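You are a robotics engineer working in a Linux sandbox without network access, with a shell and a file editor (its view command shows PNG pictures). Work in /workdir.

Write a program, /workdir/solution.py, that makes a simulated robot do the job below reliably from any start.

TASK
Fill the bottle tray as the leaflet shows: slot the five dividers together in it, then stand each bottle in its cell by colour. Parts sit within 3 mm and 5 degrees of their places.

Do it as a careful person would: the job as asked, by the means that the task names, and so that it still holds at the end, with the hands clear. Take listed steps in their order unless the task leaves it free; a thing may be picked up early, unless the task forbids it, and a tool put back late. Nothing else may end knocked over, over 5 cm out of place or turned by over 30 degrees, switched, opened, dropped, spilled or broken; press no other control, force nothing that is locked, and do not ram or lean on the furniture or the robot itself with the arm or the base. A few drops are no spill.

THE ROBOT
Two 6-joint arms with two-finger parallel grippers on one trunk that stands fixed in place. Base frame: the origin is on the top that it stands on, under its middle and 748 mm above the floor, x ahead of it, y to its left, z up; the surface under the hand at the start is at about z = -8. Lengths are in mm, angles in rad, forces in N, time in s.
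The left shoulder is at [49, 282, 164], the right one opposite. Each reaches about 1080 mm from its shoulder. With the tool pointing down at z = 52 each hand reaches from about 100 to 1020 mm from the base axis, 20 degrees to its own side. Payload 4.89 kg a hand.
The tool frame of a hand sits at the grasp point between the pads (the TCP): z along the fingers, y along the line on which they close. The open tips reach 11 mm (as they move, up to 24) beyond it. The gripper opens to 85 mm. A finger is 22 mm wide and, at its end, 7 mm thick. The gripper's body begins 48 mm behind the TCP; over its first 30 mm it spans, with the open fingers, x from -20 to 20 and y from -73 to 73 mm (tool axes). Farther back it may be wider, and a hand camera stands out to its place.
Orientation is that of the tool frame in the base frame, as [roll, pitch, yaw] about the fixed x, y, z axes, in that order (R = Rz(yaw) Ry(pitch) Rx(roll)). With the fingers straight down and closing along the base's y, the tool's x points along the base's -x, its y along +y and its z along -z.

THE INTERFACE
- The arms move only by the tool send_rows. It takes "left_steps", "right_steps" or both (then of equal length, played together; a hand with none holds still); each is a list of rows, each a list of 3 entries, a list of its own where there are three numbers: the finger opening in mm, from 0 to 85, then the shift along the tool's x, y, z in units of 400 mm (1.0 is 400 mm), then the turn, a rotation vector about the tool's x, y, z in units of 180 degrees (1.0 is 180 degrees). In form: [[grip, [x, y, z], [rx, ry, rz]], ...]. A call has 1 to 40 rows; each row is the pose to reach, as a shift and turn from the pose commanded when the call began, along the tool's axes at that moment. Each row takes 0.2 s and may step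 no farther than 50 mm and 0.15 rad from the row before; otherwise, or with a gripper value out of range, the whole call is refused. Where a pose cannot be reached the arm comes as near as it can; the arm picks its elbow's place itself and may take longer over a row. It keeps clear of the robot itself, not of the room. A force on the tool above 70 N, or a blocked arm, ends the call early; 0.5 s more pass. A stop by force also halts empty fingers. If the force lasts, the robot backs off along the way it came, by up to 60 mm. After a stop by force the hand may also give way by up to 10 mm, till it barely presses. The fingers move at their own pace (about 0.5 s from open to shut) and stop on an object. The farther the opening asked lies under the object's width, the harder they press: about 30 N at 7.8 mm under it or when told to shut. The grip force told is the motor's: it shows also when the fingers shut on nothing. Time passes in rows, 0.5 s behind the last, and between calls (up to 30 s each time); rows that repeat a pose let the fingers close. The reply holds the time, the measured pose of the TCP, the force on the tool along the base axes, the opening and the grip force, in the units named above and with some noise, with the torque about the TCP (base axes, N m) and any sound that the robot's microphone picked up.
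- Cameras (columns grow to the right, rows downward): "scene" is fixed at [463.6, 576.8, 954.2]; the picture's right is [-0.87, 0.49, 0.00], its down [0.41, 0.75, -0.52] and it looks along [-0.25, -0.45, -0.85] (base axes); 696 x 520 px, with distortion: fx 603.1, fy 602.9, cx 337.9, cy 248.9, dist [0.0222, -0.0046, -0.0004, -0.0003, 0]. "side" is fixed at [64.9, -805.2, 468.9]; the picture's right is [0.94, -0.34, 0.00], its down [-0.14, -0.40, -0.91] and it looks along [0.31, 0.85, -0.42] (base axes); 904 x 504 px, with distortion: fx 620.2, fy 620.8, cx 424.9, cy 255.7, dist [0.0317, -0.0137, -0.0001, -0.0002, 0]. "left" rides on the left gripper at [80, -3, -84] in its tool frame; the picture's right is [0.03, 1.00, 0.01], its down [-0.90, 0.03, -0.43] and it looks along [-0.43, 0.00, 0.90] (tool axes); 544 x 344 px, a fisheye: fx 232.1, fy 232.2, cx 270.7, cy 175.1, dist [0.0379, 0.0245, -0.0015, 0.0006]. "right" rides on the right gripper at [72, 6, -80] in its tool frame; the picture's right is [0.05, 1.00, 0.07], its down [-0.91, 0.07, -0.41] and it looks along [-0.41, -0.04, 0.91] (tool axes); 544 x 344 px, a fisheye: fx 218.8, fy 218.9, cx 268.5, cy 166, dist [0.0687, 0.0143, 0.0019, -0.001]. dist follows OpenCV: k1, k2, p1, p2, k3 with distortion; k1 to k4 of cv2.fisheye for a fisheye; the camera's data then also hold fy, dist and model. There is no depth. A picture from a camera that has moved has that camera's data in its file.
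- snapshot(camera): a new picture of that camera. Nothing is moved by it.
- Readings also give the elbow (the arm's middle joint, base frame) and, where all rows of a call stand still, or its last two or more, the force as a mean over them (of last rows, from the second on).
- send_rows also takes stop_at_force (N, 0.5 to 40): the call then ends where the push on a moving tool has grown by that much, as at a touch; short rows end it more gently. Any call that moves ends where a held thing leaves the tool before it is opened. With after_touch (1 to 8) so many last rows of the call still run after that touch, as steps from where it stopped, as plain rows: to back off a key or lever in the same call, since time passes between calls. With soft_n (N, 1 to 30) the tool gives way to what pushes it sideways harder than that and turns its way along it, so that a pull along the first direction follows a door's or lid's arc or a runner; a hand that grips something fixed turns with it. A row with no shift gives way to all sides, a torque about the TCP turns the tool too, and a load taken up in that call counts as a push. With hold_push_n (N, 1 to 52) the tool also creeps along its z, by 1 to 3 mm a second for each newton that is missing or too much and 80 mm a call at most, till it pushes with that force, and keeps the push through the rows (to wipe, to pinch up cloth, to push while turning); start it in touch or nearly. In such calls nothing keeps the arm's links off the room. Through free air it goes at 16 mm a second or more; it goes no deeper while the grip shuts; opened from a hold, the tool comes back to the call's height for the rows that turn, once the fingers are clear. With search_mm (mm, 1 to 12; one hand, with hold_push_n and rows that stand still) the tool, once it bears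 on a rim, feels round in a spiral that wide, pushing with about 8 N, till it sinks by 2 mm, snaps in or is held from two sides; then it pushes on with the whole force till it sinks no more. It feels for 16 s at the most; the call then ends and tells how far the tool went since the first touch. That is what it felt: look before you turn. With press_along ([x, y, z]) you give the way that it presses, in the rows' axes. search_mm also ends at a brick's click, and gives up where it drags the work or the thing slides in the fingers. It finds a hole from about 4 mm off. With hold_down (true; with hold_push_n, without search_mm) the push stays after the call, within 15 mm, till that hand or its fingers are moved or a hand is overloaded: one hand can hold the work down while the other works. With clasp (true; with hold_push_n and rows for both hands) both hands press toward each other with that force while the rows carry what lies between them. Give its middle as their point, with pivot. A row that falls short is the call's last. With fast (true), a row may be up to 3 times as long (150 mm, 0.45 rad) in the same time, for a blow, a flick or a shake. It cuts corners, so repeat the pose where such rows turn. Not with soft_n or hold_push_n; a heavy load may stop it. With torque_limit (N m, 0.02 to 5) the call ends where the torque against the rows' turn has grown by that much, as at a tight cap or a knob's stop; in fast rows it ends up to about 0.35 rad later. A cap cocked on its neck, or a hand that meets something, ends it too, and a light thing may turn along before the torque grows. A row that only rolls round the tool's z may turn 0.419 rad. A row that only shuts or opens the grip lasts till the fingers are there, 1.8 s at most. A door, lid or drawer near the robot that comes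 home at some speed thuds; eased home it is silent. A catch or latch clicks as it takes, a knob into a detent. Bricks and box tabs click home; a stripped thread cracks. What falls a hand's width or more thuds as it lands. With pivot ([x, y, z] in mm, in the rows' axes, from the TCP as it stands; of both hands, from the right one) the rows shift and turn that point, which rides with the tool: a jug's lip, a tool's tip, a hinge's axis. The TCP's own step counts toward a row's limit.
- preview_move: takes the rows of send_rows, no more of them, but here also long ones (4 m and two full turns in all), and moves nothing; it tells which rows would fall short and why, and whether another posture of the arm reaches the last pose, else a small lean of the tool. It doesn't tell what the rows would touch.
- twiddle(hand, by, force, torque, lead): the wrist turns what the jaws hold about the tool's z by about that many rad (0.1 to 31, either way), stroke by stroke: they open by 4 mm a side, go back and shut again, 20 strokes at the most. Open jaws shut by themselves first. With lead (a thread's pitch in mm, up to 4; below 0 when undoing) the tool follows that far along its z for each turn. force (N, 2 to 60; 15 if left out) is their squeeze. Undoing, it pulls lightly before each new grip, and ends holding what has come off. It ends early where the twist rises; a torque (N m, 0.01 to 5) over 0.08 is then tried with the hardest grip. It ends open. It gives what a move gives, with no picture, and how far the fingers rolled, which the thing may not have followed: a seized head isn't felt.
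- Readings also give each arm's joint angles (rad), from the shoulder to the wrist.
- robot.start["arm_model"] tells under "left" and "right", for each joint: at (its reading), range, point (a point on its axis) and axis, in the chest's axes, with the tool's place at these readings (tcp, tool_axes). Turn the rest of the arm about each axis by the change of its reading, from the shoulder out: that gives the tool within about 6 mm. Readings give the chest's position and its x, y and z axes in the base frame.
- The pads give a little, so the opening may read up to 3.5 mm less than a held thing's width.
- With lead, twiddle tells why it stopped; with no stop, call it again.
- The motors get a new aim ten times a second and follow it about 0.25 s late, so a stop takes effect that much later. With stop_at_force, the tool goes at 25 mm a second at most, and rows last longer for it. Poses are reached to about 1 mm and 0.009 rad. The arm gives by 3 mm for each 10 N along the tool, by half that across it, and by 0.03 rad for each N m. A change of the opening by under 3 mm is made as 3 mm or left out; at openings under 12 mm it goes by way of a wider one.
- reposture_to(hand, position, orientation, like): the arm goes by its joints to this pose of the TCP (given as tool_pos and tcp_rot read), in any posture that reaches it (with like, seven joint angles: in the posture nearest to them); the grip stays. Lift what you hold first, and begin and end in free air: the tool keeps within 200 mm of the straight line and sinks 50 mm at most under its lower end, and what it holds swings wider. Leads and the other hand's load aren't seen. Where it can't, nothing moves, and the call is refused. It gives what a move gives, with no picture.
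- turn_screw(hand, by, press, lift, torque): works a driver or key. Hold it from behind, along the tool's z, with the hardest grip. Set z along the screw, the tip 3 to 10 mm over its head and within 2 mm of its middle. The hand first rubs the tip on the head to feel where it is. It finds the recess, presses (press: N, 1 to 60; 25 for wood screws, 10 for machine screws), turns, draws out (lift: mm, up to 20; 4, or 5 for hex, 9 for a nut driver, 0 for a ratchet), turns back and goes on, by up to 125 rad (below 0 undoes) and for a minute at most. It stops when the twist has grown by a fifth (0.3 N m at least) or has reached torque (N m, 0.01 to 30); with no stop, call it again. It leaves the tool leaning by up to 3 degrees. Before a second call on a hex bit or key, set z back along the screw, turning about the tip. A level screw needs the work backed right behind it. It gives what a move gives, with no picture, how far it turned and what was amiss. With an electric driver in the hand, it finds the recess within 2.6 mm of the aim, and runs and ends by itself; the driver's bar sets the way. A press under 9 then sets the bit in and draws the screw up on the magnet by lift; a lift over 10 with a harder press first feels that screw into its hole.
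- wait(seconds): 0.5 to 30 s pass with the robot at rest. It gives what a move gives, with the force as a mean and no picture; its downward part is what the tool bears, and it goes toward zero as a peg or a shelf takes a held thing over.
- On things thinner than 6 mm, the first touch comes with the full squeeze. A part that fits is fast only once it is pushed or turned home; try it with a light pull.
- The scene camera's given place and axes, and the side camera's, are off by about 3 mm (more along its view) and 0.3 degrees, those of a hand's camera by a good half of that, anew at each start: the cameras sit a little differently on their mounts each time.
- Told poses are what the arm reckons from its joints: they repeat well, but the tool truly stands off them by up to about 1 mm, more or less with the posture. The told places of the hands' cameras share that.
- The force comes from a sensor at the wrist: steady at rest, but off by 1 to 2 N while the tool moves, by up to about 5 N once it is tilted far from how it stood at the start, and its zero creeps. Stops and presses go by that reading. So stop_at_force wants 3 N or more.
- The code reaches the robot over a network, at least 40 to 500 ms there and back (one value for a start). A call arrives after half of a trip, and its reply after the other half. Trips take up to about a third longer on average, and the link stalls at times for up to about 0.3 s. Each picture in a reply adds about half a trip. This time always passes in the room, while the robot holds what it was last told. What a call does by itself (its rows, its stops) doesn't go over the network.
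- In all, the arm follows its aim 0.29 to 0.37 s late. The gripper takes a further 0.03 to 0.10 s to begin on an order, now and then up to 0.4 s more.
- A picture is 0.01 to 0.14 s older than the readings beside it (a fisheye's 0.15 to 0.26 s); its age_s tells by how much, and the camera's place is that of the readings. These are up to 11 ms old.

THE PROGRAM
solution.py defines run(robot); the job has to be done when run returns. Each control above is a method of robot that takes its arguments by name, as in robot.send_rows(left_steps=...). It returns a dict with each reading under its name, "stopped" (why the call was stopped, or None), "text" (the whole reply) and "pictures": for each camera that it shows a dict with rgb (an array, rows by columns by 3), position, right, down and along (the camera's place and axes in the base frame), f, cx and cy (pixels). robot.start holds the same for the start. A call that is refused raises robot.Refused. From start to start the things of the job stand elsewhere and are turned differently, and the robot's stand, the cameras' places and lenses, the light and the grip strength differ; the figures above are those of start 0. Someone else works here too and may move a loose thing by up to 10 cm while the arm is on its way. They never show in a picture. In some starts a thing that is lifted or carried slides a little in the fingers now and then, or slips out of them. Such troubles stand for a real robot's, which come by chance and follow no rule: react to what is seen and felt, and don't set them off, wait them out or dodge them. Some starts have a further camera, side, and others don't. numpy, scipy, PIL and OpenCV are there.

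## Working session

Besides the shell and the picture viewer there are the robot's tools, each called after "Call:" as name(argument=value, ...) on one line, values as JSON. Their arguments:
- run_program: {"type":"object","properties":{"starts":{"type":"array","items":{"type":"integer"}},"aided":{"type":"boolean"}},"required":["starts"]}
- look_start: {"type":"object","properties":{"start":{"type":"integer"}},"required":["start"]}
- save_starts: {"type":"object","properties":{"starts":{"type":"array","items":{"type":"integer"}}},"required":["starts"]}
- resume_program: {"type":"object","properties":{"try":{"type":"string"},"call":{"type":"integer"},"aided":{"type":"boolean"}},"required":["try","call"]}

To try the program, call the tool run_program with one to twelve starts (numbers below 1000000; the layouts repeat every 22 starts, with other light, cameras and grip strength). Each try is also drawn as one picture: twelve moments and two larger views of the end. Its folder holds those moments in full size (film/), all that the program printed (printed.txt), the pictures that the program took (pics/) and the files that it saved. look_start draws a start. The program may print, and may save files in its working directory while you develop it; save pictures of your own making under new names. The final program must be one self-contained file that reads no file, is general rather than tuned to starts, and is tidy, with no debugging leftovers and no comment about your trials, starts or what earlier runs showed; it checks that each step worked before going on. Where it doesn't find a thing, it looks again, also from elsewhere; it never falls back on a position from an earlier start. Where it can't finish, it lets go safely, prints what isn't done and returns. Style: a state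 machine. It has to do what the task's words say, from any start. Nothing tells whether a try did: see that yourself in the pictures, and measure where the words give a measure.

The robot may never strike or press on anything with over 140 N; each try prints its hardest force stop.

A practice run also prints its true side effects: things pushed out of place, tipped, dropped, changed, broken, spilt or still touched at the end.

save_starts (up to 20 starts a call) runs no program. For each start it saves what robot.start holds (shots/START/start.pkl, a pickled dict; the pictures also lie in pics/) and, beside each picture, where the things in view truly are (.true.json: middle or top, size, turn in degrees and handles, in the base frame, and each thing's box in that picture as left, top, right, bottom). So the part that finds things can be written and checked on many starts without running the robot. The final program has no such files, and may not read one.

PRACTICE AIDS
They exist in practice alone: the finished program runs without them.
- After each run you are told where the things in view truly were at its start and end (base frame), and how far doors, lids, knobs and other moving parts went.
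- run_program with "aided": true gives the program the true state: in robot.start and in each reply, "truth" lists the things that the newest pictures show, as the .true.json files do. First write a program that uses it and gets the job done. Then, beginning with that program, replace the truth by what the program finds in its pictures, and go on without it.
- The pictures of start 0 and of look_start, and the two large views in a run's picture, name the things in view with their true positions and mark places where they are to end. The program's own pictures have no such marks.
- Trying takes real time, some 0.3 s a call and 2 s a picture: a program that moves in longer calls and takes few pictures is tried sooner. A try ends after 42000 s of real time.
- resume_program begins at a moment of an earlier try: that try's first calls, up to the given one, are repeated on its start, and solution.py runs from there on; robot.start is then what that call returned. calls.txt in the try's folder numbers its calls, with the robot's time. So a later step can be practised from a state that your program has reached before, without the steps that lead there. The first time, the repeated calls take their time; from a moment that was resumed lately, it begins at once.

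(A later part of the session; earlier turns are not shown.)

```bash
cd /workdir/dev; cat parts/20_plan.py parts/30_view.py
```

```text
# ---------------------------------------------------------------------------- free ways

ROW_SHIFT, ROW_TURN = 42.0, 0.135
ROBOT_MARGIN = 8.0
CLEARANCE = 18.0
NO_REACH = -999.0


class Space:
    """What one arm has to keep clear of, with its opening and its load (balls, tool frame)."""

    def __init__(self, arm, now, opening, table, things, robot_balls, load=None):
        self.arm, self.table, self.robot_balls = arm, table, np.vstack([MAST, robot_balls])
        self.tool = tool_balls(opening) if load is None else np.vstack([tool_balls(opening), load])
        self.boxes = [box for thing in things if thing.kind != "bottle" for box in self.boxes_of(thing)]
        self.bottles = [thing.balls() for thing in things if thing.kind == "bottle"]
        self.shoulder_gaps = np.minimum(self.gaps_to_things(arm.solve(now[None])[2][0][:, 4:], []) - 4, 0)

    @staticmethod
    def boxes_of(thing):
        """A thing's boxes; the leaflet also has its prop, and behind that the wall."""
        if thing.kind != "leaflet":
            return thing.boxes()
        foot = pose(thing.at[:3, 3], Z * yaw_of(thing.at))
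        rear = apply(foot, [(-210, 200, 0), (210, 200, 0)])[:, 0].max()
        return thing.boxes() + [(foot @ pose((0, 135, 45)), np.array([205.0, 65, 55])),
                                (foot @ pose((0, 165, 100)), np.array([205.0, 35, 110])),
                                (pose((rear + 160, 0, 0)), np.array([100.0, 3000, 3000]))]

    def gaps_to_things(self, balls, boxes):
        gaps = [gap_to_box(balls, box) for box in boxes] + [gap_to_balls(balls, bottle) for bottle in self.bottles]
        return np.stack(gaps + [(balls[..., 2] - balls[..., 3]).min(1) - self.table], -1)

    def gaps(self, poses):
        """At each pose, the gap to each obstacle. The shoulder may stay as near to a thing as it is now."""
        _, possible, (upper, middle, lower) = self.arm.solve(poses)
        upper, middle, lower = upper[possible], middle[possible], lower[possible]
        tool = carried(poses[possible], self.tool)
        hand = np.concatenate([lower, tool], 1)
        moving = np.concatenate([middle, hand], 1)
        gaps = np.column_stack([
            gap_to_balls(hand, upper) - ROBOT_MARGIN, gap_to_balls(tool, middle),
            gap_to_balls(np.concatenate([upper, moving], 1), self.robot_balls) - ROBOT_MARGIN,
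            self.gaps_to_things(upper[:, 4:], []) - self.shoulder_gaps, self.gaps_to_things(moving, self.boxes)])
        result = np.full((len(poses), gaps.shape[1]), NO_REACH)
        result[possible] = gaps
        return result

    def room(self, poses):
        """The least gap at each pose."""
        poses = np.array(poses)
        return np.concatenate([self.gaps(poses[k:k + 100]).min(1) for k in range(0, len(poses), 100)])

    def ground_tracks(self, a, b):
        """Ways from a to b as seen from above: straight, round the arm's base, and bowed."""
        share = np.linspace(0, 1, 41)[:, None]
        centre = self.arm.base[:2]
        straight = a + share * (b - a)
        polar = np.array([(np.hypot(*p), np.arctan2(p[1], p[0])) for p in (a - centre, b - centre)])
        radius, angle = (polar[0] + share * (polar[1] - polar[0])).T
        outward = np.stack([np.cos(angle), np.sin(angle)], -1)
        bow = np.sin(np.pi * share)
        aside = unit(np.array([a[1] - b[1], b[0] - a[0]]))
        return ([straight] + [centre + (radius[:, None] + by * bow) * outward for by in (0, 80)]
                + [straight + by * bow * aside for by in (70, -70, 160, -160)])

    def way_over(self, first, last, track, height):
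        """Up to the height, along the track while turning, and down: poses one row apart."""
        lower, upper = np.maximum([first[2, 3], last[2, 3]], height)
        length = np.hypot(np.linalg.norm(np.diff(track, axis=0), axis=1).sum(), upper - lower)
        joints = self.arm.solve(np.stack([first, last]))[0]
        turn = abs(np.diff(joints[:, 5] - joints[:, 0])[0]) + angle_between(first[:3, 2], last[:3, 2])
        share = np.linspace(0, 1, int(max(length / ROW_SHIFT, turn / ROW_TURN)) + 2)
        along = [np.interp(share, np.linspace(0, 1, len(track)), track[:, k]) for k in (0, 1)]
        level = self.arm.poses_along(np.stack(along + [lower + share * (upper - lower)], -1), first, last, share)
        return np.array(line(first, level[0]) + list(level[1:]) + line(level[-1], last))

    def route(self, first, last):
        """The shortest free way between two poses, if possible above the bottles' height; or None."""
        ends = self.gaps(np.stack([first, last]))
        if ends[1, 0] == NO_REACH:
            return None
        tool = carried(np.stack([first, last]), self.tool)
        depth = (np.array([first[2, 3], last[2, 3]]) - (tool[..., 2] - tool[..., 3]).min(1)).max()
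        over = self.table + BOTTLE_HEIGHT + CLEARANCE + 2 + depth
        heights = [over + rise for rise in (0, 45, 100, 170, 250, -40, -90)]
        if np.linalg.norm((first - last)[:2, 3]) < 30:
            heights.insert(0, self.table)
        best, best_spare = None, -CLEARANCE
        for height in heights:
            tracks = self.ground_tracks(first[:2, 3], last[:2, 3])
            for way in sorted((self.way_over(first, last, track, height) for track in tracks), key=len):
                away = np.stack([np.linalg.norm(way[:, :2, 3] - end[:2, 3], axis=1) for end in (first, last)])
                eased = ends[:, None] - 2 + away[..., None] * np.where(ends[:, None] == NO_REACH, 10.0, 0.1)
                wanted, gaps = np.minimum(eased.min(0), CLEARANCE), self.gaps(way)
                spare = (gaps - wanted).min()
                if spare >= 0:
                    return way
                if spare > best_spare and (gaps >= np.minimum(wanted, 2)).all():
                    best, best_spare = way, spare
        return best


def line(first, last, shift=ROW_SHIFT, turn=ROW_TURN):
    """Poses on the straight way from the first (left out) to the last."""
    step = inverse(first) @ last
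    move, twist = step[:3, 3], turn_of(step)
    count = max(1, int(np.ceil(max(np.linalg.norm(move) / shift, np.linalg.norm(twist) / turn) - 1e-6)))
    return [first @ pose(move * k / count, twist * k / count) for k in range(1, count + 1)]


class Driver:
    """Talks to the robot in base-frame poses and keeps its newest readings."""

    def __init__(self, robot):
        self.robot = robot
        self.reading = dict(robot.start)
        self.aim = {hand: self.at(hand) for hand in HANDS}
        self.opening = {hand: min(85.0, self.width(hand)) for hand in HANDS}

    def at(self, hand):
        T = pose(self.reading[hand + "_tool_pos"])
        T[:3, :3] = Rotation.from_euler("xyz", self.reading[hand + "_tcp_rot"]).as_matrix()
        return T

    def width(self, hand):
        return self.reading[hand + "_grip_width"]

    def force(self, hand):
        return np.array(self.reading[hand + "_wrist_force"])

    def rows(self, hand, poses):
        steps = inverse(self.aim[hand]) @ np.array(poses)
        return {hand + "_steps": [[float(self.opening[hand]), (step[:3, 3] / 400).tolist(), (twist / np.pi).tolist()]
                                  for step, twist in zip(steps, turn_of(steps))]}

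    def follow(self, hand, way, row=49.0, **options):
        """Moves the hand through the poses, no more than so far a row; returns why it stopped early, or None."""
        poses = []
        for target in way:
            poses += line(poses[-1] if poses else self.aim[hand], target, row, 0.148)
        for first in range(0, len(poses), 40):
            part = poses[first:first + 40]
            reply = self.robot.send_rows(**self.rows(hand, part), **options)
            self.reading.update(reply)
            stop = reply["stopped"] or ("out of reach" if "out of reach" in reply["text"] else None)
            self.aim[hand] = self.at(hand) if stop else part[-1]
            if stop:
                return stop
        return None

    def settle(self, hand, goal):
        """Moves straight to a near pose and takes out what the arm falls short of it."""
        for _ in range(3):
            self.aim[hand] = self.at(hand)
            miss = inverse(self.aim[hand]) @ goal
            if np.linalg.norm(miss[:3, 3]) < 0.35 and np.linalg.norm(turn_of(miss)) < 0.003:
                break
            stop = self.follow(hand, [goal], row=20.0)
            if stop:
                return stop
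        return None

    def grip(self, hand, opening):
        self.opening[hand] = opening
        self.follow(hand, [self.aim[hand]])
        return self.width(hand)

    def picture(self, camera):
        return self.robot.snapshot(camera=camera)["pictures"][camera]


# ---------------------------------------------------------------------------- pictures

HUES = {"red": 1, "yellow": 45, "green": 129, "blue": 216, "card": 30}
GAMMA = 2.0


def hsv_of(rgb):
    hsv = cv2.cvtColor(np.ascontiguousarray(rgb, np.float32).reshape(1, -1, 3), cv2.COLOR_RGB2HSV)
    return np.moveaxis(hsv.reshape(rgb.shape), -1, 0)


def likeness(rgb, colour):
    """How far, from 0 to 1, balanced pixels look like a bottle's colour or like card."""
    hue, saturation, value = hsv_of(rgb)
    if colour == "white":
        return np.clip((0.25 - saturation) / 0.08, 0, 1) * np.clip((value - 0.25) / 0.15, 0, 1)
    off = np.abs((hue - HUES[colour] + 180) % 360 - 180)
    return np.clip((22 - off) / 6, 0, 1) * np.clip((saturation - 0.19) / 0.1, 0, 1) * np.clip(value / 0.06 - 1, 0, 1)


def colour_of(rgb):
    """The bottle colour that is nearest to one balanced pixel."""
    hue, saturation, _ = hsv_of(rgb)
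    return "white" if saturation < 0.17 else min(COLOURS[:-1], key=lambda name: abs((hue - HUES[name] + 180) % 360 - 180))


def gripper_outline(opening):
    """Convex pieces that cover the gripper, as clouds of points in the tool frame."""
    tip, pad = tip_reach(opening), opening / 2
    sections = [(11.5, [(pad, tip), (pad + 14, tip - 3), (pad + 14, tip - 40), (pad, tip - 40)]),
                (20, [(pad, tip - 38), (pad + 14, tip - 38), (22, -90), (5, -90)]),
                (15, [(pad + 5, tip - 36), (pad + 29, tip - 42), (72, -75), (20, -90)]),
                (20, [(0, -46), (30, -46), (45, -90), (0, -90)])]
    pieces = []
    for side, (half, corners) in itertools.product((-1, 1), sections):
        points = np.array([(x, side * y, z) for x in (-half, half) for y, z in corners])
        pieces.append(((points[:, None] + points[None]) / 2).reshape(-1, 3))
    return pieces


class View:
    """A picture with its camera, balanced so that the table reads about 1 in every channel."""

    def __init__(self, camera, picture, mount, table, arm_balls, tool=None, opening=None):
        self.camera, self.lens, self.mount, self.tool = camera, picture, mount, tool
        self.hand = camera in HANDS
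        self.told = pose(picture["position"])
        axes = np.array([picture["right"], picture["down"], picture["along"]]).T
        self.told[:3, :3] = Rotation.from_matrix(axes).as_matrix()
        self.rgb = picture["rgb"].astype(np.float32)
        height, width = self.rgb.shape[:2]
        self.usable = np.zeros((height, width), bool)
        self.usable[3:-3, 3:-3] = True
        self.gripper = np.zeros((height, width), np.uint8)
        if self.hand:
            rows, columns = np.indices((height, width))
            self.usable &= np.hypot(columns - picture["cx"], rows - picture["cy"]) < 0.475 * width
            for piece in gripper_outline(opening):
                hull = cv2.convexHull(self.project(apply(tool, piece)).round().astype(np.int32))
                cv2.fillConvexPoly(self.gripper, hull, 1)
            self.gripper = cv2.erode(cv2.dilate(self.gripper, np.ones((13, 13), np.uint8)), np.ones((9, 9), np.uint8))
        self.usable &= self.covered_by(arm_balls) == 0
        self.rgb /= self.table_colour(table)
        self.light = self.rgb ** GAMMA

    @property
    def frame(self):
        """The camera's pose: the told one, put right by what is known of its mount's error."""
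        return self.told @ pose(self.mount[:3], self.mount[3:])

    def detach(self):
        """Gives this view a mount error of its own, to be fitted without changing the camera's."""
        self.told, self.mount = self.frame, np.zeros(6)
        return self.mount

    def project(self, points):
        frame, lens = self.frame, self.lens
        x, y, z = np.moveaxis((points - frame[:3, 3]) @ frame[:3, :3], -1, 0)
        k = np.append(lens.get("dist", []), np.zeros(5))
        if lens.get("model") == "fisheye":
            radius = np.hypot(x, y) + 1e-9
            angle = np.minimum(np.arctan2(radius, z), 1.7)
            scale = angle * np.polyval([k[3], k[2], k[1], k[0], 1], angle ** 2) / radius
            u, v = x * scale, y * scale
        else:
            depth = np.maximum(z, 0.7 * np.hypot(x, y) + 1e-6)
            x, y = x / depth, y / depth
            square = x * x + y * y
            scale = np.polyval([k[4], k[1], k[0], 1], square)
            u = x * scale + 2 * k[2] * x * y + k[3] * (square + 2 * x * x)
            v = y * scale + 2 * k[3] * x * y + k[2] * (square + 2 * y * y)
        return np.stack([lens["f"] * u + lens["cx"], lens.get("fy", lens["f"]) * v + lens["cy"]], -1) - 0.5

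    @staticmethod
    def sample(image, pixels):
        """An image's values at a two-dimensional array of pixel positions."""
        pixels = pixels.astype(np.float32)
        return cv2.remap(image, pixels[..., 0], pixels[..., 1], cv2.INTER_LINEAR, borderMode=cv2.BORDER_REPLICATE)

    def covered_by(self, balls):
        mask = np.zeros(self.usable.shape, np.uint8)
        angles = np.linspace(0, 2 * np.pi, 17)[:, None]
        for *centre, radius in balls:
            ray = unit(centre - self.told[:3, 3])
            if ray @ self.told[:3, 2] > (0.0 if self.hand else 0.5):
                across = unit(np.cross(ray, self.told[:3, 0]))
                rim = centre + radius * (np.cos(angles) * across + np.sin(angles) * np.cross(ray, across))
                cv2.fillPoly(mask, [self.project(rim).round().astype(np.int32)], 1)
        return mask

    def shows(self, points, pixels=None):
        """Which points lie in the picture and behind neither an arm nor the camera's own gripper."""
        pixels = (self.project(points) if pixels is None else pixels).round().astype(int)
        columns = np.clip(pixels[..., 0], 0, self.usable.shape[1] - 1)
        rows = np.clip(pixels[..., 1], 0, self.usable.shape[0] - 1)
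        shown = self.usable[rows, columns]
        if self.hand:
            shown &= (self.gripper[rows, columns] == 0) | ((points - self.tool[:3, 3]) @ self.tool[:3, 0] > 11)
        return shown

    def sees(self, points, boxes=(), balls=()):
        """Which points the picture shows with no arm, box or ball in front of them."""
        eye = self.frame[:3, 3]
        seen = self.shows(points)
        lengths = np.linalg.norm(points - eye, axis=1)
        every = np.vstack([np.zeros((0, 4)), *balls])
        along = unit(points - eye) @ (every[:, :3] - eye).T
        aside = dot(every[:, :3] - eye, every[:, :3] - eye) - along ** 2
        seen &= ~((aside < every[:, 3] ** 2) & (along > 0) & (along < lengths[:, None])).any(1)
        for frame, half in boxes:
            origin = (eye - frame[:3, 3]) @ frame[:3, :3]
            rays = (points - eye) @ frame[:3, :3] + 1e-9
            ends = np.stack([(-half - origin) / rays, (half - origin) / rays])
            enter, leave = ends.min(0).max(1), np.minimum(ends.max(0).min(1), 1)
            seen &= (leave - np.maximum(enter, 0)) * lengths < 0.3
        return seen

    def table_colour(self, table):
        eye, along = self.told[:3, 3], self.told[:3, 2]
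        centre = eye if self.hand else eye + along * (table - eye[2]) / min(along[2], -0.2)
        xs, ys = np.meshgrid(np.arange(80, 520, 20), centre[1] + np.arange(-260, 261, 20))
        points = np.stack([xs.ravel(), ys.ravel(), np.full(xs.size, table)], -1)
        points = points[self.sees(points)]
        smooth = cv2.blur(self.rgb, (5, 5))
        colours = self.sample(smooth, self.project(points)[None])[0] if len(points) > 30 else smooth[self.usable][::50]
        colours = colours[colours.sum(1) >= 0.6 * np.median(colours.sum(1))] + 1
        tints = np.log(colours[:, ::2] / colours[:, 1:2])
        alike = np.linalg.norm(tints[:, None] - tints[None], axis=-1) < 0.05
        votes = alike.sum(1) / (1 + (np.linalg.norm(tints, axis=1) / 0.25) ** 4)
        return np.median(colours[alike[np.argmax(votes)]], axis=0)
```

```bash
cd /workdir/dev; cat parts/40_fit.py parts/50_find.py
```

```text
# ---------------------------------------------------------------------------- fitting shapes to edges

OUTLINE, LIT = 0.0, 1.0
MOUNT_DOUBT = np.array([1.5, 1.5, 2.0, 0.003, 0.003, 0.003])
PROFILE_STEP = 0.5


def edge(a, b, outward, sort=OUTLINE, step=4.0):
    """Samples along a straight edge: point, direction, the way out of its face, and its sort."""
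    a, b = np.array(a, float), np.array(b, float)
    count = max(1, round(np.linalg.norm(b - a) / step))
    points = a + (np.arange(count)[:, None] + 0.5) / count * (b - a)
    return np.hstack([points, np.tile([*unit(b - a), *outward, sort], (count, 1))])


def box_outline(size, eye, step=4.0):
    """The edges at which a box stands out from what is behind it, as seen from the eye."""
    half, centre = size / 2, Z * size[2] / 2
    facing = lambda axis, side: side * (eye - centre)[axis] > half[axis]
    rows = []
    for (a, b, c), side_a, side_b in itertools.product(((0, 1, 2), (1, 2, 0), (2, 0, 1)), (-1, 1), (-1, 1)):
        if facing(a, side_a) != facing(b, side_b):
            out = side_a * np.eye(3)[a] + side_b * np.eye(3)[b]
            reach = np.eye(3)[c] * max(half[c] - 3, 0.5)
            middle = centre + out * half
            rows.append(edge(middle - reach, middle + reach, out, OUTLINE, step if half[c] > 3 else 0.3))
    return np.vstack(rows)


def tray_edges(eye):
    rows = [box_outline(np.array(SIZES["tray"]), eye, 8.0)]
    rows[0] = rows[0][(rows[0][:, 2] > 1) & (rows[0][:, 2] < TRAY_HEIGHT - 1)]
    for (along, out, grooves), side in itertools.product(((X, Y, GROOVES), (Y, X, (0.0,))), (-1, 1)):
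        outer = Z * TRAY_HEIGHT + side * out * (TRAY_HALF @ out[:2])
        inner = Z * TRAY_HEIGHT + side * out * (TRAY_INNER @ out[:2])
        reach = along * (TRAY_HALF @ along[:2] - 2)
        rows.append(edge(outer - reach, outer + reach, side * out, LIT))
        end = TRAY_INNER @ along[:2]
        marks = [-end] + [g + s * GROOVE_MOUTH for g in grooves for s in (-1, 1)] + [end]
        rows += [edge(inner + along * (a + 2), inner + along * (b - 2), -side * out, LIT)
                 for a, b in zip(marks[::2], marks[1::2])]
        for groove, way in itertools.product(grooves, (-1, 1)):
            lip = inner + along * (groove - way * GROOVE_MOUTH)
            if way * (lip - eye) @ along > 0.3 * (eye - lip)[2]:
                rows.append(edge(lip + side * out, lip + side * out * 4, way * along, LIT, 0.75))
    return np.vstack(rows)


def divider_edges(thing, eye):
    """A divider's outline and slots; upright, also the lit strip of its top edge."""
    half, thick, height = thing.size[0] / 2, thing.size[1] / 2, thing.size[2]
    outline = box_outline(thing.size, eye)
    slots = GROOVES if thing.kind == "long" else (0.0,)
    mouth = height if thing.kind == "long" else 0.0
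    at_slot = (np.abs(outline[:, :1] - slots).min(1) < 6) & (np.abs(outline[:, 2] - mouth) < 1)
    chamfer = (np.abs(outline[:, 0]) > half - 1) * np.clip(1 - outline[:, 2] / 7, 0, 1)
    outline[:, 0] -= np.sign(outline[:, 0]) * 2.5 * chamfer
    rows = [outline[~at_slot]]
    if abs(unit(eye - Z * height / 2)[1]) > 0.6:
        low, high = sorted((abs(mouth - 7), abs(mouth - SLOT_DEPTH + 2)))
        for slot, side in itertools.product(slots, (-1, 1)):
            x = slot + 3 * side
            y = thick * np.sign(eye[1]) * np.sign(side * (eye[0] - x))
            if abs(eye[0] - x) < 0.7 * abs(eye[1]):
                rows.append(edge((x, y, low), (x, y, high), -side * X))
    if eye[2] > height and thing.tilt < 0.7:
        rows[0] = rows[0][rows[0][:, 2] < height - 1]
        marks = [-half] + [g + s * GROOVE_MOUTH for g in slots for s in (-1, 1) if mouth] + [half]
        for a, b in zip(marks[::2], marks[1::2]):
            rows += [edge((a + 2, s * thick, height), (b - 2, s * thick, height), s * Y, LIT) for s in (-1, 1)]
            rows += [edge((x, -0.5, height), (x, 0.5, height), s * X, LIT, 0.3) for x, s in ((a, -1), (b, 1))]
    return np.vstack(rows)


def bottle_edges(eye, colour):
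    """The rim of the cap, the flanks of cap and body, and the near arcs of label and foot."""
    bearing, distance = np.arctan2(eye[1], eye[0]), np.hypot(eye[0], eye[1]) + 1e-6
    rows = []
    arcs = [(CAP_RADIUS - 0.35, BOTTLE_HEIGHT, np.pi, 28), (BOTTLE_RADIUS - 1.3, 3.0, 1.1, 8)]
    if colour != "white":
        arcs.append((BOTTLE_RADIUS, 50.0, 1.1, 10))
    for radius, z, span, count in arcs:
        angles = bearing + span * (2 * (np.arange(count) + 0.5) / count - 1)
        out = np.stack([np.cos(angles), np.sin(angles), 0 * angles], -1)
        flank_seen, from_above = out @ eye > radius + 0.1 * abs(eye[2] - z), eye[2] > z
        if z == BOTTLE_HEIGHT:
            keep, way_out = flank_seen | from_above, out if from_above else Z + 0 * out
        else:
            keep, way_out = flank_seen, 0 * out - Z
        rows.append(np.hstack([radius * out + Z * z, np.cross(Z, out), way_out, 0 * out[:, :1]])[keep])
    flanks = [(CAP_RADIUS, z, 0.0) for z in (87, 91, 95, 99)]
    flanks += [(BOTTLE_RADIUS, z, 0.0) for z in (range(8, 63, 6) if colour == "white" else (8, 12, 16, 53, 57, 61))]
    flanks += [(BOTTLE_RADIUS * np.cos(a), 64 + 19 * np.sin(a), a) for a in np.arange(0.1, 1.0, 0.08)]
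    for (radius, z, slope), side in itertools.product(flanks, (-1, 1)):
        graze = (radius - (eye[2] - z) * np.tan(slope)) / distance
        if abs(graze) < 0.75:
            angle = bearing + side * np.arccos(graze)
            out = np.array([np.cos(angle), np.sin(angle), 0])
            point, normal = radius * out + Z * z, out * np.cos(slope) + Z * np.sin(slope)
            rows.append([[*point, *unit(np.cross(normal, eye - point)), *normal, OUTLINE]])
    return np.vstack(rows)


def edges_of(thing, eye):
    """A thing's edge samples in its own frame, for an eye given in the base frame."""
    eye = apply(inverse(thing.at), eye)
    if thing.kind == "tray":
        return tray_edges(eye)
    if thing.kind == "bottle":
        return bottle_edges(eye, thing.colour)
    if thing.kind == "leaflet":
        return box_outline(thing.size, eye, 12.0)
    return divider_edges(thing, eye)


def screens(thing, others):
    """The boxes and balls that may hide a thing's edges, the tray's own walls among them."""
    boxes, balls = thing.boxes() if thing.kind == "tray" else [], []
    for other in others:
        if other is thing:
            continue
        if other.kind == "bottle":
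            balls.append(other.balls() + [0, 0, 0, 2])
        else:
            boxes += [(frame, half + (other.kind != "tray") * np.array([1, 1.5, 0])) for frame, half in other.boxes()]
    return boxes, balls


def skew_rows(points, gradients):
    """How far points move along their gradients for a small shift and turn of their frame."""
    return np.hstack([gradients, np.cross(points, gradients)])


class Profiles:
    """How strong an edge each of a thing's visible edge samples finds at each offset across it."""

    def __init__(self, thing, view, others, reach):
        frame = view.frame
        rows = edges_of(thing, frame[:3, 3])
        end_on = np.abs(dot(rows[:, 3:6], unit(rows[:, :3] - apply(inverse(thing.at), frame[:3, 3])))) > 0.93
        rows = rows[view.sees(apply(thing.at, rows[:, :3]), *screens(thing, others)) & ~end_on]
        points = apply(thing.at, rows[:, :3])
        pixels = view.project(points)
        slopes = np.stack([view.project(points + axis) - pixels for axis in np.eye(3)], -1)
        along, outward = (np.einsum("nij,nj->ni", slopes, rows[:, k:k + 3] @ thing.at[:3, :3].T) for k in (3, 6))
        across = unit(along)[:, ::-1] * [1, -1]
        across *= np.where(dot(across, outward) < 0, -1, 1)[:, None]
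        gradients = np.einsum("nij,ni->nj", slopes, across)
        self.view, self.count = view, len(rows)
        self.pixels, self.across = pixels, across
        self.by_thing = skew_rows(rows[:, :3], gradients @ thing.at[:3, :3])
        self.by_mount = -skew_rows(apply(inverse(frame), points), gradients @ frame[:3, :3])
        self.strength = np.zeros((0, int(2 * reach / PROFILE_STEP) + 1))
        if not self.count:
            return
        offsets = np.arange(-reach - 2, reach + 2.1, PROFILE_STEP)
        grid = pixels[:, None] + offsets[:, None] * across[:, None]
        light = np.mean([view.sample(view.light, grid + by * unit(along)[:, None]) for by in (-1.2, 0, 1.2)], 0)
        light = ndimage.gaussian_filter1d(light, 1.2, axis=1)
        colours = light ** (1 / GAMMA)
        bright = ndimage.maximum_filter1d(colours, 13, axis=1)[:, 4:-4] + 0.02
        change = np.linalg.norm((light[:, 5:-3] - light[:, 3:-5]) / (GAMMA * (0.8 * bright) ** (GAMMA - 1)), axis=-1)
        self.strength = change / (bright.max(-1) + 0.3) * self.fitting(thing, rows, colours[:, 1:-7], colours[:, 7:-1])

    @staticmethod
    def fitting(thing, rows, inside, outside):
        """How well the colours on the two sides suit an edge of this thing, from 0 to 1."""
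        if thing.kind == "leaflet":
            return likeness(inside, "white") * (inside.sum(-1) > 2)
        if thing.colour == "white":
            return likeness(inside, "white")
        hue = np.radians(HUES[thing.colour or "card"])
        tint = np.cos(hue - np.radians([0, 120, 240]))
        depth_in, depth_out = (side @ tint / (side.max(-1) + 0.1) for side in (inside, outside))
        suits = np.clip(depth_in / (0.3 if thing.colour else 0.12) - 0.4, 0, 1)
        lit = (inside - outside) @ [1, 0, -0.7] > 0
        return suits * np.where(rows[:, 9:] == LIT, lit, depth_in > depth_out - (0.2 if thing.colour else 0.1))


class Fit:
    """Moves a thing's pose onto the edges in the views.

    doubt is how far off the pose may be: shifts along and turns about the thing's own axes,
    about the point pivot. With mounts, the cameras' mount errors are fitted as well.
    support is the share of the visible edge samples that then lie on an edge, count their number;
    end_support is that share among the samples that tell where the thing is along its length.
    """

    def __init__(self, thing, views, others, doubt, pivot=(0, 0, 0), reach=8.0, mounts=None):
        self.thing, self.views, self.others, self.mounts = thing, views, others, mounts or {}
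        self.start, self.pivot = thing.at, pose(pivot)
        self.doubt = np.concatenate([np.array(doubt) + 1e-7] + [MOUNT_DOUBT * (1 if camera in HANDS else 2) for camera in self.mounts])
        self.state = np.concatenate([np.zeros(6)] + list(self.mounts.values()))
        self.support = self.end_support = self.count = 0
        for span in (reach, 4.0, 3.0):
            if not self.improve(span, search=span == reach):
                break

    @property
    def merit(self):
        """The support, less for a fit that rests on few samples."""
        return self.support * self.count / (self.count + 40)

    def holds(self, support=0.55, count=25):
        return self.support >= support and self.count >= count

    def linearise(self, reach):
        """The samples' edge strengths, how the samples move with the state, and their weights."""
        self.profiles = [Profiles(self.thing, view, self.others, reach) for view in self.views]
        slopes = []
        for p in self.profiles:
            own = p.by_thing.copy()
            own[:, 3:] -= np.cross(self.pivot[:3, 3], own[:, :3])
            slopes.append(np.hstack([own] + [p.by_mount * (p.view.camera == camera) for camera in self.mounts]))
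        trust = [np.full(p.count, 1.0 if p.view.hand else 0.2) for p in self.profiles]
        return np.vstack([p.strength for p in self.profiles]), np.vstack(slopes), np.concatenate(trust)

    @staticmethod
    def lengthwise(slopes, trust):
        """Each sample's share in telling where the thing is along its length."""
        weights = trust * slopes[:, 0] ** 2
        return weights / (weights.sum() + 0.1)

    def best_guess(self, strength, slopes, trust, reach):
        """The step, out of many within the doubt, that puts most samples near edges."""
        near = ndimage.gaussian_filter1d(np.tanh(strength / 0.12), 1.0, axis=1)
        chance = np.random.default_rng(0)
        step = np.zeros(len(self.state))
        weights = trust + 0.4 * trust.sum() * self.lengthwise(slopes, trust)
        for scale in (1.0, 0.4, 0.15):
            guesses = np.tile(step, (250, 1))
            guesses[1:, :6] += scale * self.doubt[:6] * chance.normal(size=(249, 6))
            columns = np.round((guesses @ slopes.T + reach) / PROFILE_STEP).astype(int)
            within = (columns >= 0) & (columns < near.shape[1])
            scores = (near[np.arange(len(near)), columns * within] * within) @ weights
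            step = guesses[np.argmax(scores - 0.3 * ((guesses / self.doubt) ** 2).sum(1))]
        return step

    def improve(self, reach, search):
        strength, slopes, trust = self.linearise(reach)
        self.count = len(strength)
        if self.count < 6:
            self.support = self.end_support = 0
            return False
        left, middle, right = strength[:, :-2], strength[:, 1:-1], strength[:, 2:]
        peaks = np.where((middle >= left) & (middle > right), middle, 0)
        places = (np.arange(1, middle.shape[1] + 1) * PROFILE_STEP - reach
                  + PROFILE_STEP * np.clip((right - left) / (2 * np.abs(2 * middle - left - right) + 1e-9), -0.5, 0.5))
        step = self.best_guess(strength, slopes, trust, reach) if search else np.zeros(len(self.state))
        samples = np.arange(self.count)
        for width in (2.0, 1.5, 1.2, 1.0, 0.8, 0.8):
            off = places - (slopes @ step)[:, None]
            chosen = np.argmax(peaks * np.exp(-0.5 * (off / (width + 0.5)) ** 2), axis=1)
            found, off = peaks[samples, chosen], off[samples, chosen]
            weights = 4 * trust * np.tanh(found / 0.08) ** 2 / (1 + (off / width) ** 2) ** 2
            normal = slopes.T @ (weights[:, None] * slopes) + np.diag(self.doubt ** -2.0)
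            step = np.linalg.solve(normal, slopes.T @ (weights * places[samples, chosen]) - self.state / self.doubt ** 2)
        self.state = self.state + step
        hits = (found > 0.035) & (np.abs(off) < 1.3)
        self.support, self.end_support = np.average(hits, weights=trust), hits @ self.lengthwise(slopes, trust)
        self.thing.at = self.start @ self.pivot @ pose(self.state[:3], self.state[3:6]) @ inverse(self.pivot)
        for k, mount in enumerate(self.mounts.values()):
            mount[:] = self.state[6 + 6 * k:12 + 6 * k]
        return True


# ---------------------------------------------------------------------------- finding things

class Level:
    """What the views agree on in a level plane: which way edges run, and the colours there."""

    STEP = 2.0

    def __init__(self, views, area, height):
        (x0, y0), (x1, y1) = area
        xs, ys = np.meshgrid(np.arange(x0, x1, self.STEP), np.arange(y0, y1, self.STEP))
        self.points = np.stack([xs, ys, np.full(xs.shape, height)], -1)
        edges, rgb, card, total = 0, 0, 0, 0.05
        for view in views:
            pixels = view.project(self.points)
            rays = self.points - view.frame[:3, 3]
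            distance = np.linalg.norm(rays, axis=-1)
            shown = cv2.erode(view.shows(self.points, pixels).astype(np.uint8), np.ones((3, 3), np.uint8))
            detail = np.minimum(self.STEP * view.lens["f"] / distance, 1.5) * np.maximum(-rays[..., 2] / distance, 0)
            weight = (shown * detail).astype(np.float32)
            image = cv2.GaussianBlur(view.sample(view.rgb, pixels), (0, 0), 0.6)
            slope = (cv2.Scharr(image, -1, 1, 0) + 1j * cv2.Scharr(image, -1, 0, 1)) / 32
            doubled = (slope ** 2).sum(-1) / (image.max(-1) + 0.3) ** 2
            edges = edges + weight * doubled / (np.abs(doubled) + 0.03 ** 2)
            rgb = rgb + weight[..., None] * image
            card = card + weight * likeness(image, "card")
            total = total + weight
        self.edges, self.rgb, self.card = edges / total, rgb / total[..., None], card / total

    def offsets(self, reach):
        """A template's offsets from its middle, as complex numbers."""
        steps = np.arange(-int(reach / self.STEP) - 1, int(reach / self.STEP) + 2) * self.STEP
        return steps + 1j * steps[:, None]

    @staticmethod
    def match(image, kernel):
        return cv2.filter2D(np.ascontiguousarray(image), -1, kernel, borderType=cv2.BORDER_CONSTANT)

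    def edge_match(self, weights, normals):
        """How well edges with these normals show under the template, at every spot."""
        kernel = weights * normals ** 2 / np.maximum(weights, 0).sum()
        return self.match(self.edges.real, kernel.real) + self.match(self.edges.imag, kernel.imag)

    def caps(self):
        at = self.offsets(CAP_RADIUS + 4)
        return self.edge_match(np.exp(-0.5 * ((np.abs(at) - CAP_RADIUS) / 1.2) ** 2), at / (np.abs(at) + 1e-9))

    def tray_rims(self, yaw):
        heading = np.exp(1j * yaw)
        at = self.offsets(np.hypot(*TRAY_HALF) + 4) / heading
        beyond = np.stack([np.abs(at.real), np.abs(at.imag)], -1) - (TRAY_HALF + TRAY_INNER) / 2
        off, ends = np.abs(beyond.max(-1)), beyond[..., 0] > beyond[..., 1]
        rim = self.edge_match(np.exp(-0.5 * ((off - 4.5) / 1.5) ** 2) * (1 + ends), heading * np.where(ends, 1, 1j))
        return rim * self.match(self.card, (off < 3) / (off < 3).sum())

    def lines(self, yaw, length, of_card=True):
        """Straight edges that are this long and no longer."""
        heading = np.exp(1j * yaw)
        at = self.offsets(length / 2 + 22) / heading
        strip = np.exp(-0.5 * (at.imag / 2.0) ** 2)
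        within, past = strip * (np.abs(at.real) < length / 2), strip * (np.abs(np.abs(at.real) - length / 2 - 12) < 9)
        score = self.edge_match(within - past, heading * 1j)
        return score * self.match(self.card, within / within.sum()) if of_card else score

    def peaks(self, score_at, yaws, least, apart, most):
        """The best spots over all these yaws, best first: each one's pose and colour."""
        best, turns = np.zeros((2,) + self.card.shape, np.float32)
        for yaw in yaws:
            score = score_at(yaw)
            turns[score > best] = yaw
            best = np.maximum(best, score)
        spots = np.argwhere((best == ndimage.maximum_filter(best, int(apart / self.STEP) | 1)) & (best > least))
        spots = sorted(map(tuple, spots), key=lambda spot: -best[spot])[:most]
        rgb = cv2.blur(self.rgb, (5, 5))
        return [(pose(self.points[spot], Z * turns[spot]), colour_of(rgb[spot])) for spot in spots]


HALF_TURN = np.radians(np.arange(0, 180, 3))


def find_tray(views, area, table, contents):
    """The tray's pose, or None; contents(pose) gives the things that may then hide its edges."""
    level = Level(views, area, table + TRAY_HEIGHT)
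    for at, _ in level.peaks(level.tray_rims, HALF_TURN, 0.05, 30, 6):
        tray = Thing("tray", raised(at, -TRAY_HEIGHT))
        if Fit(tray, views, contents(tray.at), (2, 2, 3, 0, 0, 0.02), reach=6).holds(0.6, 60):
            return tray.at
    return None


def find_standing(kind, views, area, table):
    """Likely upright bottles on the table or dividers in their rack, the likeliest first."""
    size = SIZES[kind]
    level = Level(views, area, table + size[2] + (0 if kind == "bottle" else RACK_FLOOR))
    if kind == "bottle":
        spots = level.peaks(lambda _: level.caps(), [0], 0.3, 40, 18)
    else:
        spots = level.peaks(lambda yaw: level.lines(yaw, size[0]), HALF_TURN, 0.2, 30, 14)
    return [Thing(kind, raised(at, -size[2]), colour if kind == "bottle" else None) for at, colour in spots]


def find_leaflet(views, area, table, others):
    level = Level(views, area, table + LEAFLET_FOOT)
    yaws = np.radians(np.arange(-120, -59, 2))
    for at, _ in level.peaks(lambda yaw: level.lines(yaw, SIZES["leaflet"][0], False), yaws, 0.1, 40, 14):
        leaflet = Thing("leaflet", at @ pose(turn=-X * LEAFLET_LEAN))
        if Fit(leaflet, views, others, (12, 2, 2, 0.01, 0, 0.015), reach=14).holds(0.7, 60):
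            return leaflet
    return None


def read_leaflet(leaflet, views, others):
    """The cells' colours in the leaflet's view from above, back row first; None unless all are clear."""
    dots = apply(leaflet.at, LEAFLET_DOTS)
    votes = np.zeros((len(dots), len(COLOURS)))
    for view in views:
        rays = view.frame[:3, 3] - dots
        clearness = view.sees(dots, *screens(leaflet, others)) * np.maximum(-rays @ leaflet.at[:3, 1], 0) / dot(rays, rays)
        for k, rgb in enumerate(view.sample(cv2.blur(view.rgb, (3, 3)), view.project(dots)[None])[0]):
            votes[k, COLOURS.index(colour_of(rgb))] += clearness[k] ** 2
    colours = [COLOURS[k] for k in votes.argmax(1)]
    return colours if votes.max(1).all() and sorted(colours) == sorted(2 * COLOURS) else None
```

```bash
cd /workdir/dev; cat parts/55_fallen.py parts/60_bench.py
```

```text
# ---------------------------------------------------------------------------- finding what has fallen

FALLEN_DOUBT = {"bottle": (2, 2, 3, 0.04, 0.04, 0), "short": (2.5, 2, 2.5, 0.05, 0.03, 0.03), "long": (3, 2, 2, 0.06, 0.015, 0.015)}
BOTTLE_PROFILE = [(19, 0), (20, 32), (20, 65), (12, 81), (12, 104)]


class Sheet:
    """A view as it falls on the table's plane, a pixel to the mm: where edges run, and where a colour shows."""

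    def __init__(self, view, area, table, colour):
        self.eye, self.table, self.corner = view.frame[:3, 3], table, area[0] - 120
        xs, ys = np.meshgrid(*(np.arange(low, high + 120) for low, high in zip(self.corner, area[1])))
        points = np.stack([xs, ys, np.full(xs.shape, table)], -1)
        pixels = view.project(points)
        self.shown = cv2.erode(view.shows(points, pixels).astype(np.float32), np.ones((7, 7)), borderValue=0)
        self.image = cv2.GaussianBlur(view.sample(view.rgb, pixels), (0, 0), 0.8)
        slope = (cv2.Scharr(self.image, -1, 1, 0) + 1j * cv2.Scharr(self.image, -1, 0, 1)) / 32
        doubled = ndimage.gaussian_filter((slope ** 2).sum(-1) / (self.image.max(-1) + 0.3) ** 2, 1.0)
        self.edges = self.shown * doubled / (np.abs(doubled) + 1e-9) * np.tanh(np.sqrt(np.abs(doubled)) / 0.04)
        self.unlike = self.shown * (1 - cv2.blur(likeness(self.image, colour), (5, 5)))

    def spots(self, points):
        """Where points fall on the sheet, as complex numbers."""
        rays = points - self.eye
        flat = self.eye[:2] - self.corner + rays[..., :2] * (self.table - self.eye[2]) / np.minimum(rays[..., 2:], -1)
        return flat[..., 0] + 1j * flat[..., 1]

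    @staticmethod
    def read(image, spots):
        return image[tuple(np.clip(part + 0.5, 0, size - 1).astype(int) for part, size in zip((spots.imag, spots.real), image.shape))]

    def straight_edges(self):
        """The rays to both ends of the longest straight edges that have the colour beside them."""
        found = [cv2.createLineSegmentDetector().detect(np.clip(self.image @ mix, 0, 255).astype(np.uint8))[0]
                 for mix in (np.array([50, 50, 50]), np.array([300, 0, -250]))]
        ends = np.vstack([np.zeros((0, 2, 2))] + [lines.reshape(-1, 2, 2) for lines in found if lines is not None]) @ [1, 1j]
        middles, spans = ends.mean(1), ends[:, 1] - ends[:, 0]
        beside = [self.read(self.shown - self.unlike, middles + side * 4j * spans / np.abs(spans)) for side in (-1, 1)]
        lengths = np.abs(spans) * (np.maximum(*beside) > 0.5)
        ends = ends[np.argsort(-lengths)[:min(90, (lengths > 28).sum())]]
        return unit(np.stack([ends.real + self.corner[0], ends.imag + self.corner[1], 0 * ends.real + self.table], -1) - self.eye)

    def edge_scores(self, starts, ends, count):
        """How well an edge shows between these points, on average over so many samples."""
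        starts, ends = self.spots(starts), self.spots(ends)
        samples = starts[..., None] + (ends - starts)[..., None] * (np.arange(count) + 0.5) / count
        return -(self.read(self.edges, samples).mean(-1) * np.exp(-2j * np.angle(ends - starts))).real


def depth_in(things, points):
    """How deep points lie in any of the things; outside them, it is below 0."""
    balls = np.concatenate([points, 0 * points[..., :1]], -1)[..., None, :]
    gaps = [gap_to_box(balls, box) for thing in things if thing.kind != "bottle" for box in thing.boxes()]
    return -np.min(gaps + [gap_to_balls(balls, thing.balls()) for thing in things if thing.kind == "bottle"], axis=0)


def edges_in_space(sheets, area, table, others):
    """Straight edges that two views agree on and that belong to no known thing: their two ends, the clearest first."""
    found = [np.zeros((0, 2, 3))]
    for (a, rays_a), (b, rays_b) in itertools.combinations([(sheet.eye, sheet.straight_edges()) for sheet in sheets], 2):
        normal_a, normal_b = (unit(np.cross(rays[:, 0], rays[:, 1])) for rays in (rays_a, rays_b))
        i, j = np.nonzero(np.abs(normal_a @ normal_b.T) < 0.985)
        from_a, from_b = (eye + rays * ((normals @ (other - eye))[:, None] / (dot(rays, normals[:, None]) + 1e-9))[..., None]
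                          for eye, other, rays, normals in ((a, b, rays_a[i], normal_b[j]), (b, a, rays_b[j], normal_a[i])))
        apart = np.minimum(*(np.linalg.norm(from_a - ends, axis=-1).sum(1) for ends in (from_b, from_b[:, ::-1])))
        within = ((from_a > [*area[0], table - 4]) & (from_a < [*area[1], table + 135])).all(axis=(1, 2))
        found.append(from_a[within & (apart < 0.45 * np.linalg.norm(from_a[:, 0] - from_a[:, 1], axis=1))])
    ends = np.vstack(found)
    ends = ends[np.median(depth_in(others, chain(ends[:, 0], ends[:, 1], 0, 5)[..., :3]), axis=1) < -3]
    scores = np.mean([sheet.edge_scores(ends[:, 0], ends[:, 1], 8) for sheet in sheets], axis=0)
    order = np.argsort(-scores * np.linalg.norm(ends[:, 0] - ends[:, 1], axis=1) ** 0.3)
    return ends[distinct(order, ends.mean(1), 6, 60)]


def distinct(order, features, apart, most):
    """The first so many indices in the order whose features lie that far apart."""
    kept = []
    for k in order:
        if len(kept) < most and (np.linalg.norm(features[kept] - features[k], axis=-1) > apart).all():
            kept.append(k)
    return kept


def stacked(middles, turns):
    poses = np.tile(np.eye(4), (len(middles), 1, 1))
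    poses[:, :3, :3], poses[:, :3, 3] = turns, middles
    return poses


def divider_guesses(size, edges):
    """Poses of a divider's middle that have one of its sides along one of the edges."""
    guesses = [np.zeros((0, 4, 4))]
    for (a, b), (side, other) in itertools.product(edges, ((0, 2), (2, 0))):
        along, spare = unit(b - a), size[side] - np.linalg.norm(b - a)
        across = Rotation.from_rotvec(np.radians(np.arange(0, 360, 8))[:, None] * along).apply(unit(np.cross(along, Z)))
        x, z = np.broadcast_arrays(*((across, along) if side else (along, across)))
        for shift in (-spare / 2, spare / 2) if spare > -8 else ():
            guesses.append(stacked((a + b) / 2 + shift * along + across * size[other] / 2, np.stack([x, np.cross(z, x), z], -1)))
    return np.vstack(guesses)


def bottle_guesses(sheets, area, table, chance):
    """Poses of a bottle's middle, lying on the table or anyhow above it, with its shoulder on its colour."""
    count = 400000
    lying = np.arange(count) % 3 > 0
    shoulders = np.column_stack([chance.uniform(*area, (count, 2)), table + BOTTLE_RADIUS + ~lying * chance.uniform(0, 100, count)])
    kept = np.flatnonzero(np.mean([sheet.read(sheet.unlike + 0.4 * (1 - sheet.shown), sheet.spots(shoulders)) for sheet in sheets], 0) < 0.3)
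    kept = np.resize(kept, 60000 * bool(len(kept)))
    angles = np.column_stack([chance.uniform(0, 2 * np.pi, len(kept)), np.arccos(~lying[kept] * chance.uniform(-1, 1, len(kept)))])
    turns = Rotation.from_euler("ZY", angles).as_matrix() if len(kept) else np.zeros((0, 3, 3))
    return stacked(shoulders[kept] - 14 * turns[..., 2], turns)


def rough_scores(part, poses, sheets):
    """How well the part's outline and colour show, for each of these poses of its middle."""
    half = part.size[::2] / 2
    if part.kind == "bottle":
        outline = np.array(BOTTLE_PROFILE + [(-x, z) for x, z in BOTTLE_PROFILE[::-1]]) - [0, half[1]]
        inside = np.array([(0, 8), (-11, 60), (11, 60), (0, 76), (0, 95)]) - [0, half[1]]
    else:
        outline = half * [(-1, -1), (1, -1), (1, 1), (-1, 1)]
        inside = np.sign(outline) * (half - 9)
    weights = np.linalg.norm(outline - np.roll(outline, -1, 0), axis=1) ** 0.5
    middles, ups = poses[:, None, :3, 3], poses[:, None, :3, 2]
    total = 0
    for sheet in sheets:
        sides = unit(np.cross(ups, middles - sheet.eye)) if part.kind == "bottle" else poses[:, None, :3, 0]
        corners, inner = (middles + flat[:, :1] * sides + flat[:, 1:] * ups for flat in (outline, inside))
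        total = total + sheet.edge_scores(corners, np.roll(corners, -1, 1), 24 // len(outline)) @ weights / weights.sum()
        total = total - 0.6 * sheet.read(sheet.unlike, sheet.spots(inner)).mean(1)
    return total / len(sheets)


def find_fallen(part, views, area, table, others):
    """Fits of the part in whatever way it may lie in the area, the best first."""
    chance = np.random.default_rng(0)
    sheets = [Sheet(view, area, table, part.colour or "card") for view in views]
    if part.kind == "bottle":
        poses, core = bottle_guesses(sheets, area, table, chance), np.outer([-34, -12, 12, 40], Z)
    else:
        poses = divider_guesses(part.size, edges_in_space(sheets, area, table, others))
        core = part.size * list(itertools.product((-0.45, -0.15, 0.15, 0.45), [0], (-0.42, 0, 0.42)))

    def ranked(poses, most):
        """The best of the poses that are clear of the table and of the known things."""
        points = carried(poses, np.pad(core, ((0, 0), (0, 1))))[..., :3]
        sunk = np.maximum(depth_in(others, points), table - points[..., 2] - 4) + 12 * (part.kind == "bottle")
        clear = ((sunk > -1.5).mean(1) < 0.4) & (sunk.max(1) < 5)
        poses, points = poses[clear], points[clear]
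        order = np.argsort(-rough_scores(part, poses, sheets))[:600]
        marks = points[:, [0, -1]] if part.kind == "bottle" else np.stack([points.min(1), points.max(1)], 1)
        return poses[distinct(order, marks.reshape(-1, 6), 10, most)]

    poses = ranked(poses, 40)
    for scale in np.geomspace(5, 0.8, 9) if len(poses) else ():
        steps = scale * chance.normal(size=(40, 6)) * (np.arange(40) > 0)[:, None]
        turns = steps[:, 3:] * 1.5 / [part.size[2], part.size.max(), part.size.max()]
        trials = poses[:, None] @ stacked(0.7 * steps[:, :3], Rotation.from_rotvec(turns).as_matrix())
        scores = rough_scores(part, trials.reshape(-1, 4, 4), sheets).reshape(len(poses), -1)
        poses = trials[np.arange(len(poses)), scores.argmax(1)]
    centre = Z * part.size[2] / 2
    guesses = [Thing(part.kind, at @ pose(turn=X * flip) @ pose(-centre), part.colour) for at in ranked(poses, 6) for flip in (0, np.pi)]
    fits = [Fit(guess, views, others, FALLEN_DOUBT[part.kind], centre, reach=7) for guess in guesses]
    return sorted((fit for fit in fits if len(ranked(fit.thing.at[None] @ pose(centre), 1))), key=lambda fit: -fit.merit)


# ---------------------------------------------------------------------------- what is where

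STOCK = {("short", None): len(GROOVES), ("long", None): 1, **{("bottle", colour): len(CELL_ROWS) for colour in COLOURS}}
RESTING_DOUBT = {"bottle": (2, 2, 0, 0, 0, 0), "short": (3, 1.5, 0, 0, 0, 0.02), "long": (4, 1.5, 0, 0, 0, 0.015)}


def area_round(point, reach):
    return point[:2] - reach, point[:2] + reach


class Place:
    """Where a part belongs, in the tray's frame, and the part that has been put there."""

    def __init__(self, kind, at, colour=None):
        self.wants = Thing(kind, at, colour)
        self.part = None


class Bench:
    """What is known of the things: the tray with its places, the loose parts and the fixtures."""

    def __init__(self, cameras):
        self.mounts = {camera: np.zeros(6) for camera in cameras}
        self.table = -5.0
        self.tray = self.rack = self.leaflet = None
        self.loose = []
        self.places = [Place("long", pose(Z * TRAY_FLOOR))]
        self.places += [Place("short", pose((x, 0, TRAY_FLOOR), Z * np.pi / 2)) for x in GROOVES]

    def things(self):
        placed = [place.part for place in self.places]
        return [thing for thing in [self.tray, self.rack, self.leaflet] + placed + self.loose if thing]

    def goal(self, place):
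        return self.tray.at @ place.wants.at

    def knows_cells(self):
        return any(place.wants.colour for place in self.places)

    def missing(self, kind, colour):
        return STOCK[kind, colour] - sum((thing.kind, thing.colour) == (kind, colour) for thing in self.things())

    def complete(self):
        return bool(self.tray) and self.knows_cells() and not any(self.missing(*sort) for sort in STOCK)

    def fill(self, place, part):
        place.part, part.at = part, self.goal(place)

    def empty(self, place):
        self.loose.append(place.part)
        place.part = None

    def put_tray(self, at):
        """Takes the tray, which is alike from both sides, with its front as it was or toward the robot."""
        front = yaw_of(self.tray.at) if self.tray else -np.pi / 2
        self.tray = Thing("tray", at @ pose(turn=Z * np.pi * (abs(wrap(yaw_of(at) - front)) > np.pi / 2)))
        for place in self.places:
            if place.part:
                self.fill(place, place.part)

    def round_tray(self, at, extra=()):
        """The other things, were the tray at this pose."""
        inside = [Thing(p.wants.kind, at @ p.wants.at) for p in self.places if p.part]
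        return inside + self.loose + list(extra)

    def track_tray(self, views, area, held=()):
        """Fits the tray where it was, or else looks for it in the area; tells whether it was seen."""
        at = self.tray and self.tray.at
        for _ in range(2):
            if at is not None:
                tray = Thing("tray", raised(at, self.table - at[2, 3]))
                if Fit(tray, views, self.round_tray(tray.at, held), (2, 2, 0, 0, 0, 0.015), reach=6).holds(0.6, 30):
                    self.put_tray(tray.at)
                    return True
            at = find_tray(views, area, self.table, lambda guess: self.round_tray(guess, held))
            if at is None:
                break
            if not self.tray:
                self.table = at[2, 3]
        return False

    def match_views(self, views, held):
        """Makes the further views agree with the first on where the tray is."""
        tray = Thing("tray", self.tray.at)
        mounts = {view.camera: view.detach() for view in views[1:]}
        Fit(tray, views, self.round_tray(tray.at, held), (2, 2, 0, 0, 0, 0.01), reach=4.5, mounts=mounts)
        self.put_tray(tray.at)

    def calibrate(self, views):
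        """Fits the cameras' mounts and the table's height along with the tray."""
        tray = Thing("tray", self.tray.at)
        before = {camera: mount.copy() for camera, mount in self.mounts.items()}
        if Fit(tray, views, self.round_tray(tray.at), (2, 2, 3, 0, 0, 0.01), mounts=self.mounts).holds(0.8, 200):
            self.table = tray.at[2, 3]
            self.put_tray(tray.at)
            return True
        for camera, mount in before.items():
            self.mounts[camera][:] = mount
        return False

    def read_leaflet(self, views, area):
        self.leaflet = self.leaflet or find_leaflet(views, area, self.table, self.things())
        colours = self.leaflet and not self.knows_cells() and read_leaflet(self.leaflet, views, self.things())
        if colours:
            cells = itertools.product(CELL_ROWS, CELL_COLUMNS)
            self.places += [Place("bottle", pose((x, y, TRAY_FLOOR)), colour) for (y, x), colour in zip(cells, colours)]

    def refit(self, part, views):
        return Fit(part, views, self.things(), RESTING_DOUBT[part.kind], Z * part.size[2], reach=6)

    def is_free(self, part):
        """Whether a part that stands here would be clear of the tray and of the known parts."""
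        if self.tray and self.tray.covers(part.middle, 5):
            return False
        return not any(other.covers(part.middle, 14) or part.covers(other.middle, 14) for other in self.loose)

    def update(self, views, area):
        """Refits the loose parts in the area, forgets those that have gone, and looks for missing ones."""
        for part in list(self.loose):
            if (part.middle[:2] > area[0]).all() and (part.middle[:2] < area[1]).all():
                fit = self.refit(part, views)
                if not fit.holds(0.5):
                    part.at = fit.start
                    if fit.count >= 40:
                        self.loose.remove(part)
        for kind in RESTING_DOUBT:
            if any(self.missing(*sort) for sort in STOCK if sort[0] == kind):
                guesses = [part for part in find_standing(kind, views, area, self.table) if self.missing(kind, part.colour)]
                fits = [self.refit(part, views) for part in guesses if self.is_free(part)]
                for fit in sorted(fits, key=lambda fit: -fit.support):
                    part = fit.thing
                    if self.missing(kind, part.colour) and self.is_free(part) and self.refit(part, views).holds(0.55, 40):
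                        self.loose.append(part)
        self.place_rack()

    def place_rack(self):
        shorts = [part for part in self.loose if part.kind == "short" and part.tilt < 0.2]
        if len(shorts) == len(GROOVES):
            middle = np.mean([part.middle for part in shorts], axis=0)
            self.rack = Thing("rack", pose((*middle[:2], self.table), Z * yaw_of(shorts[0].at)))
```

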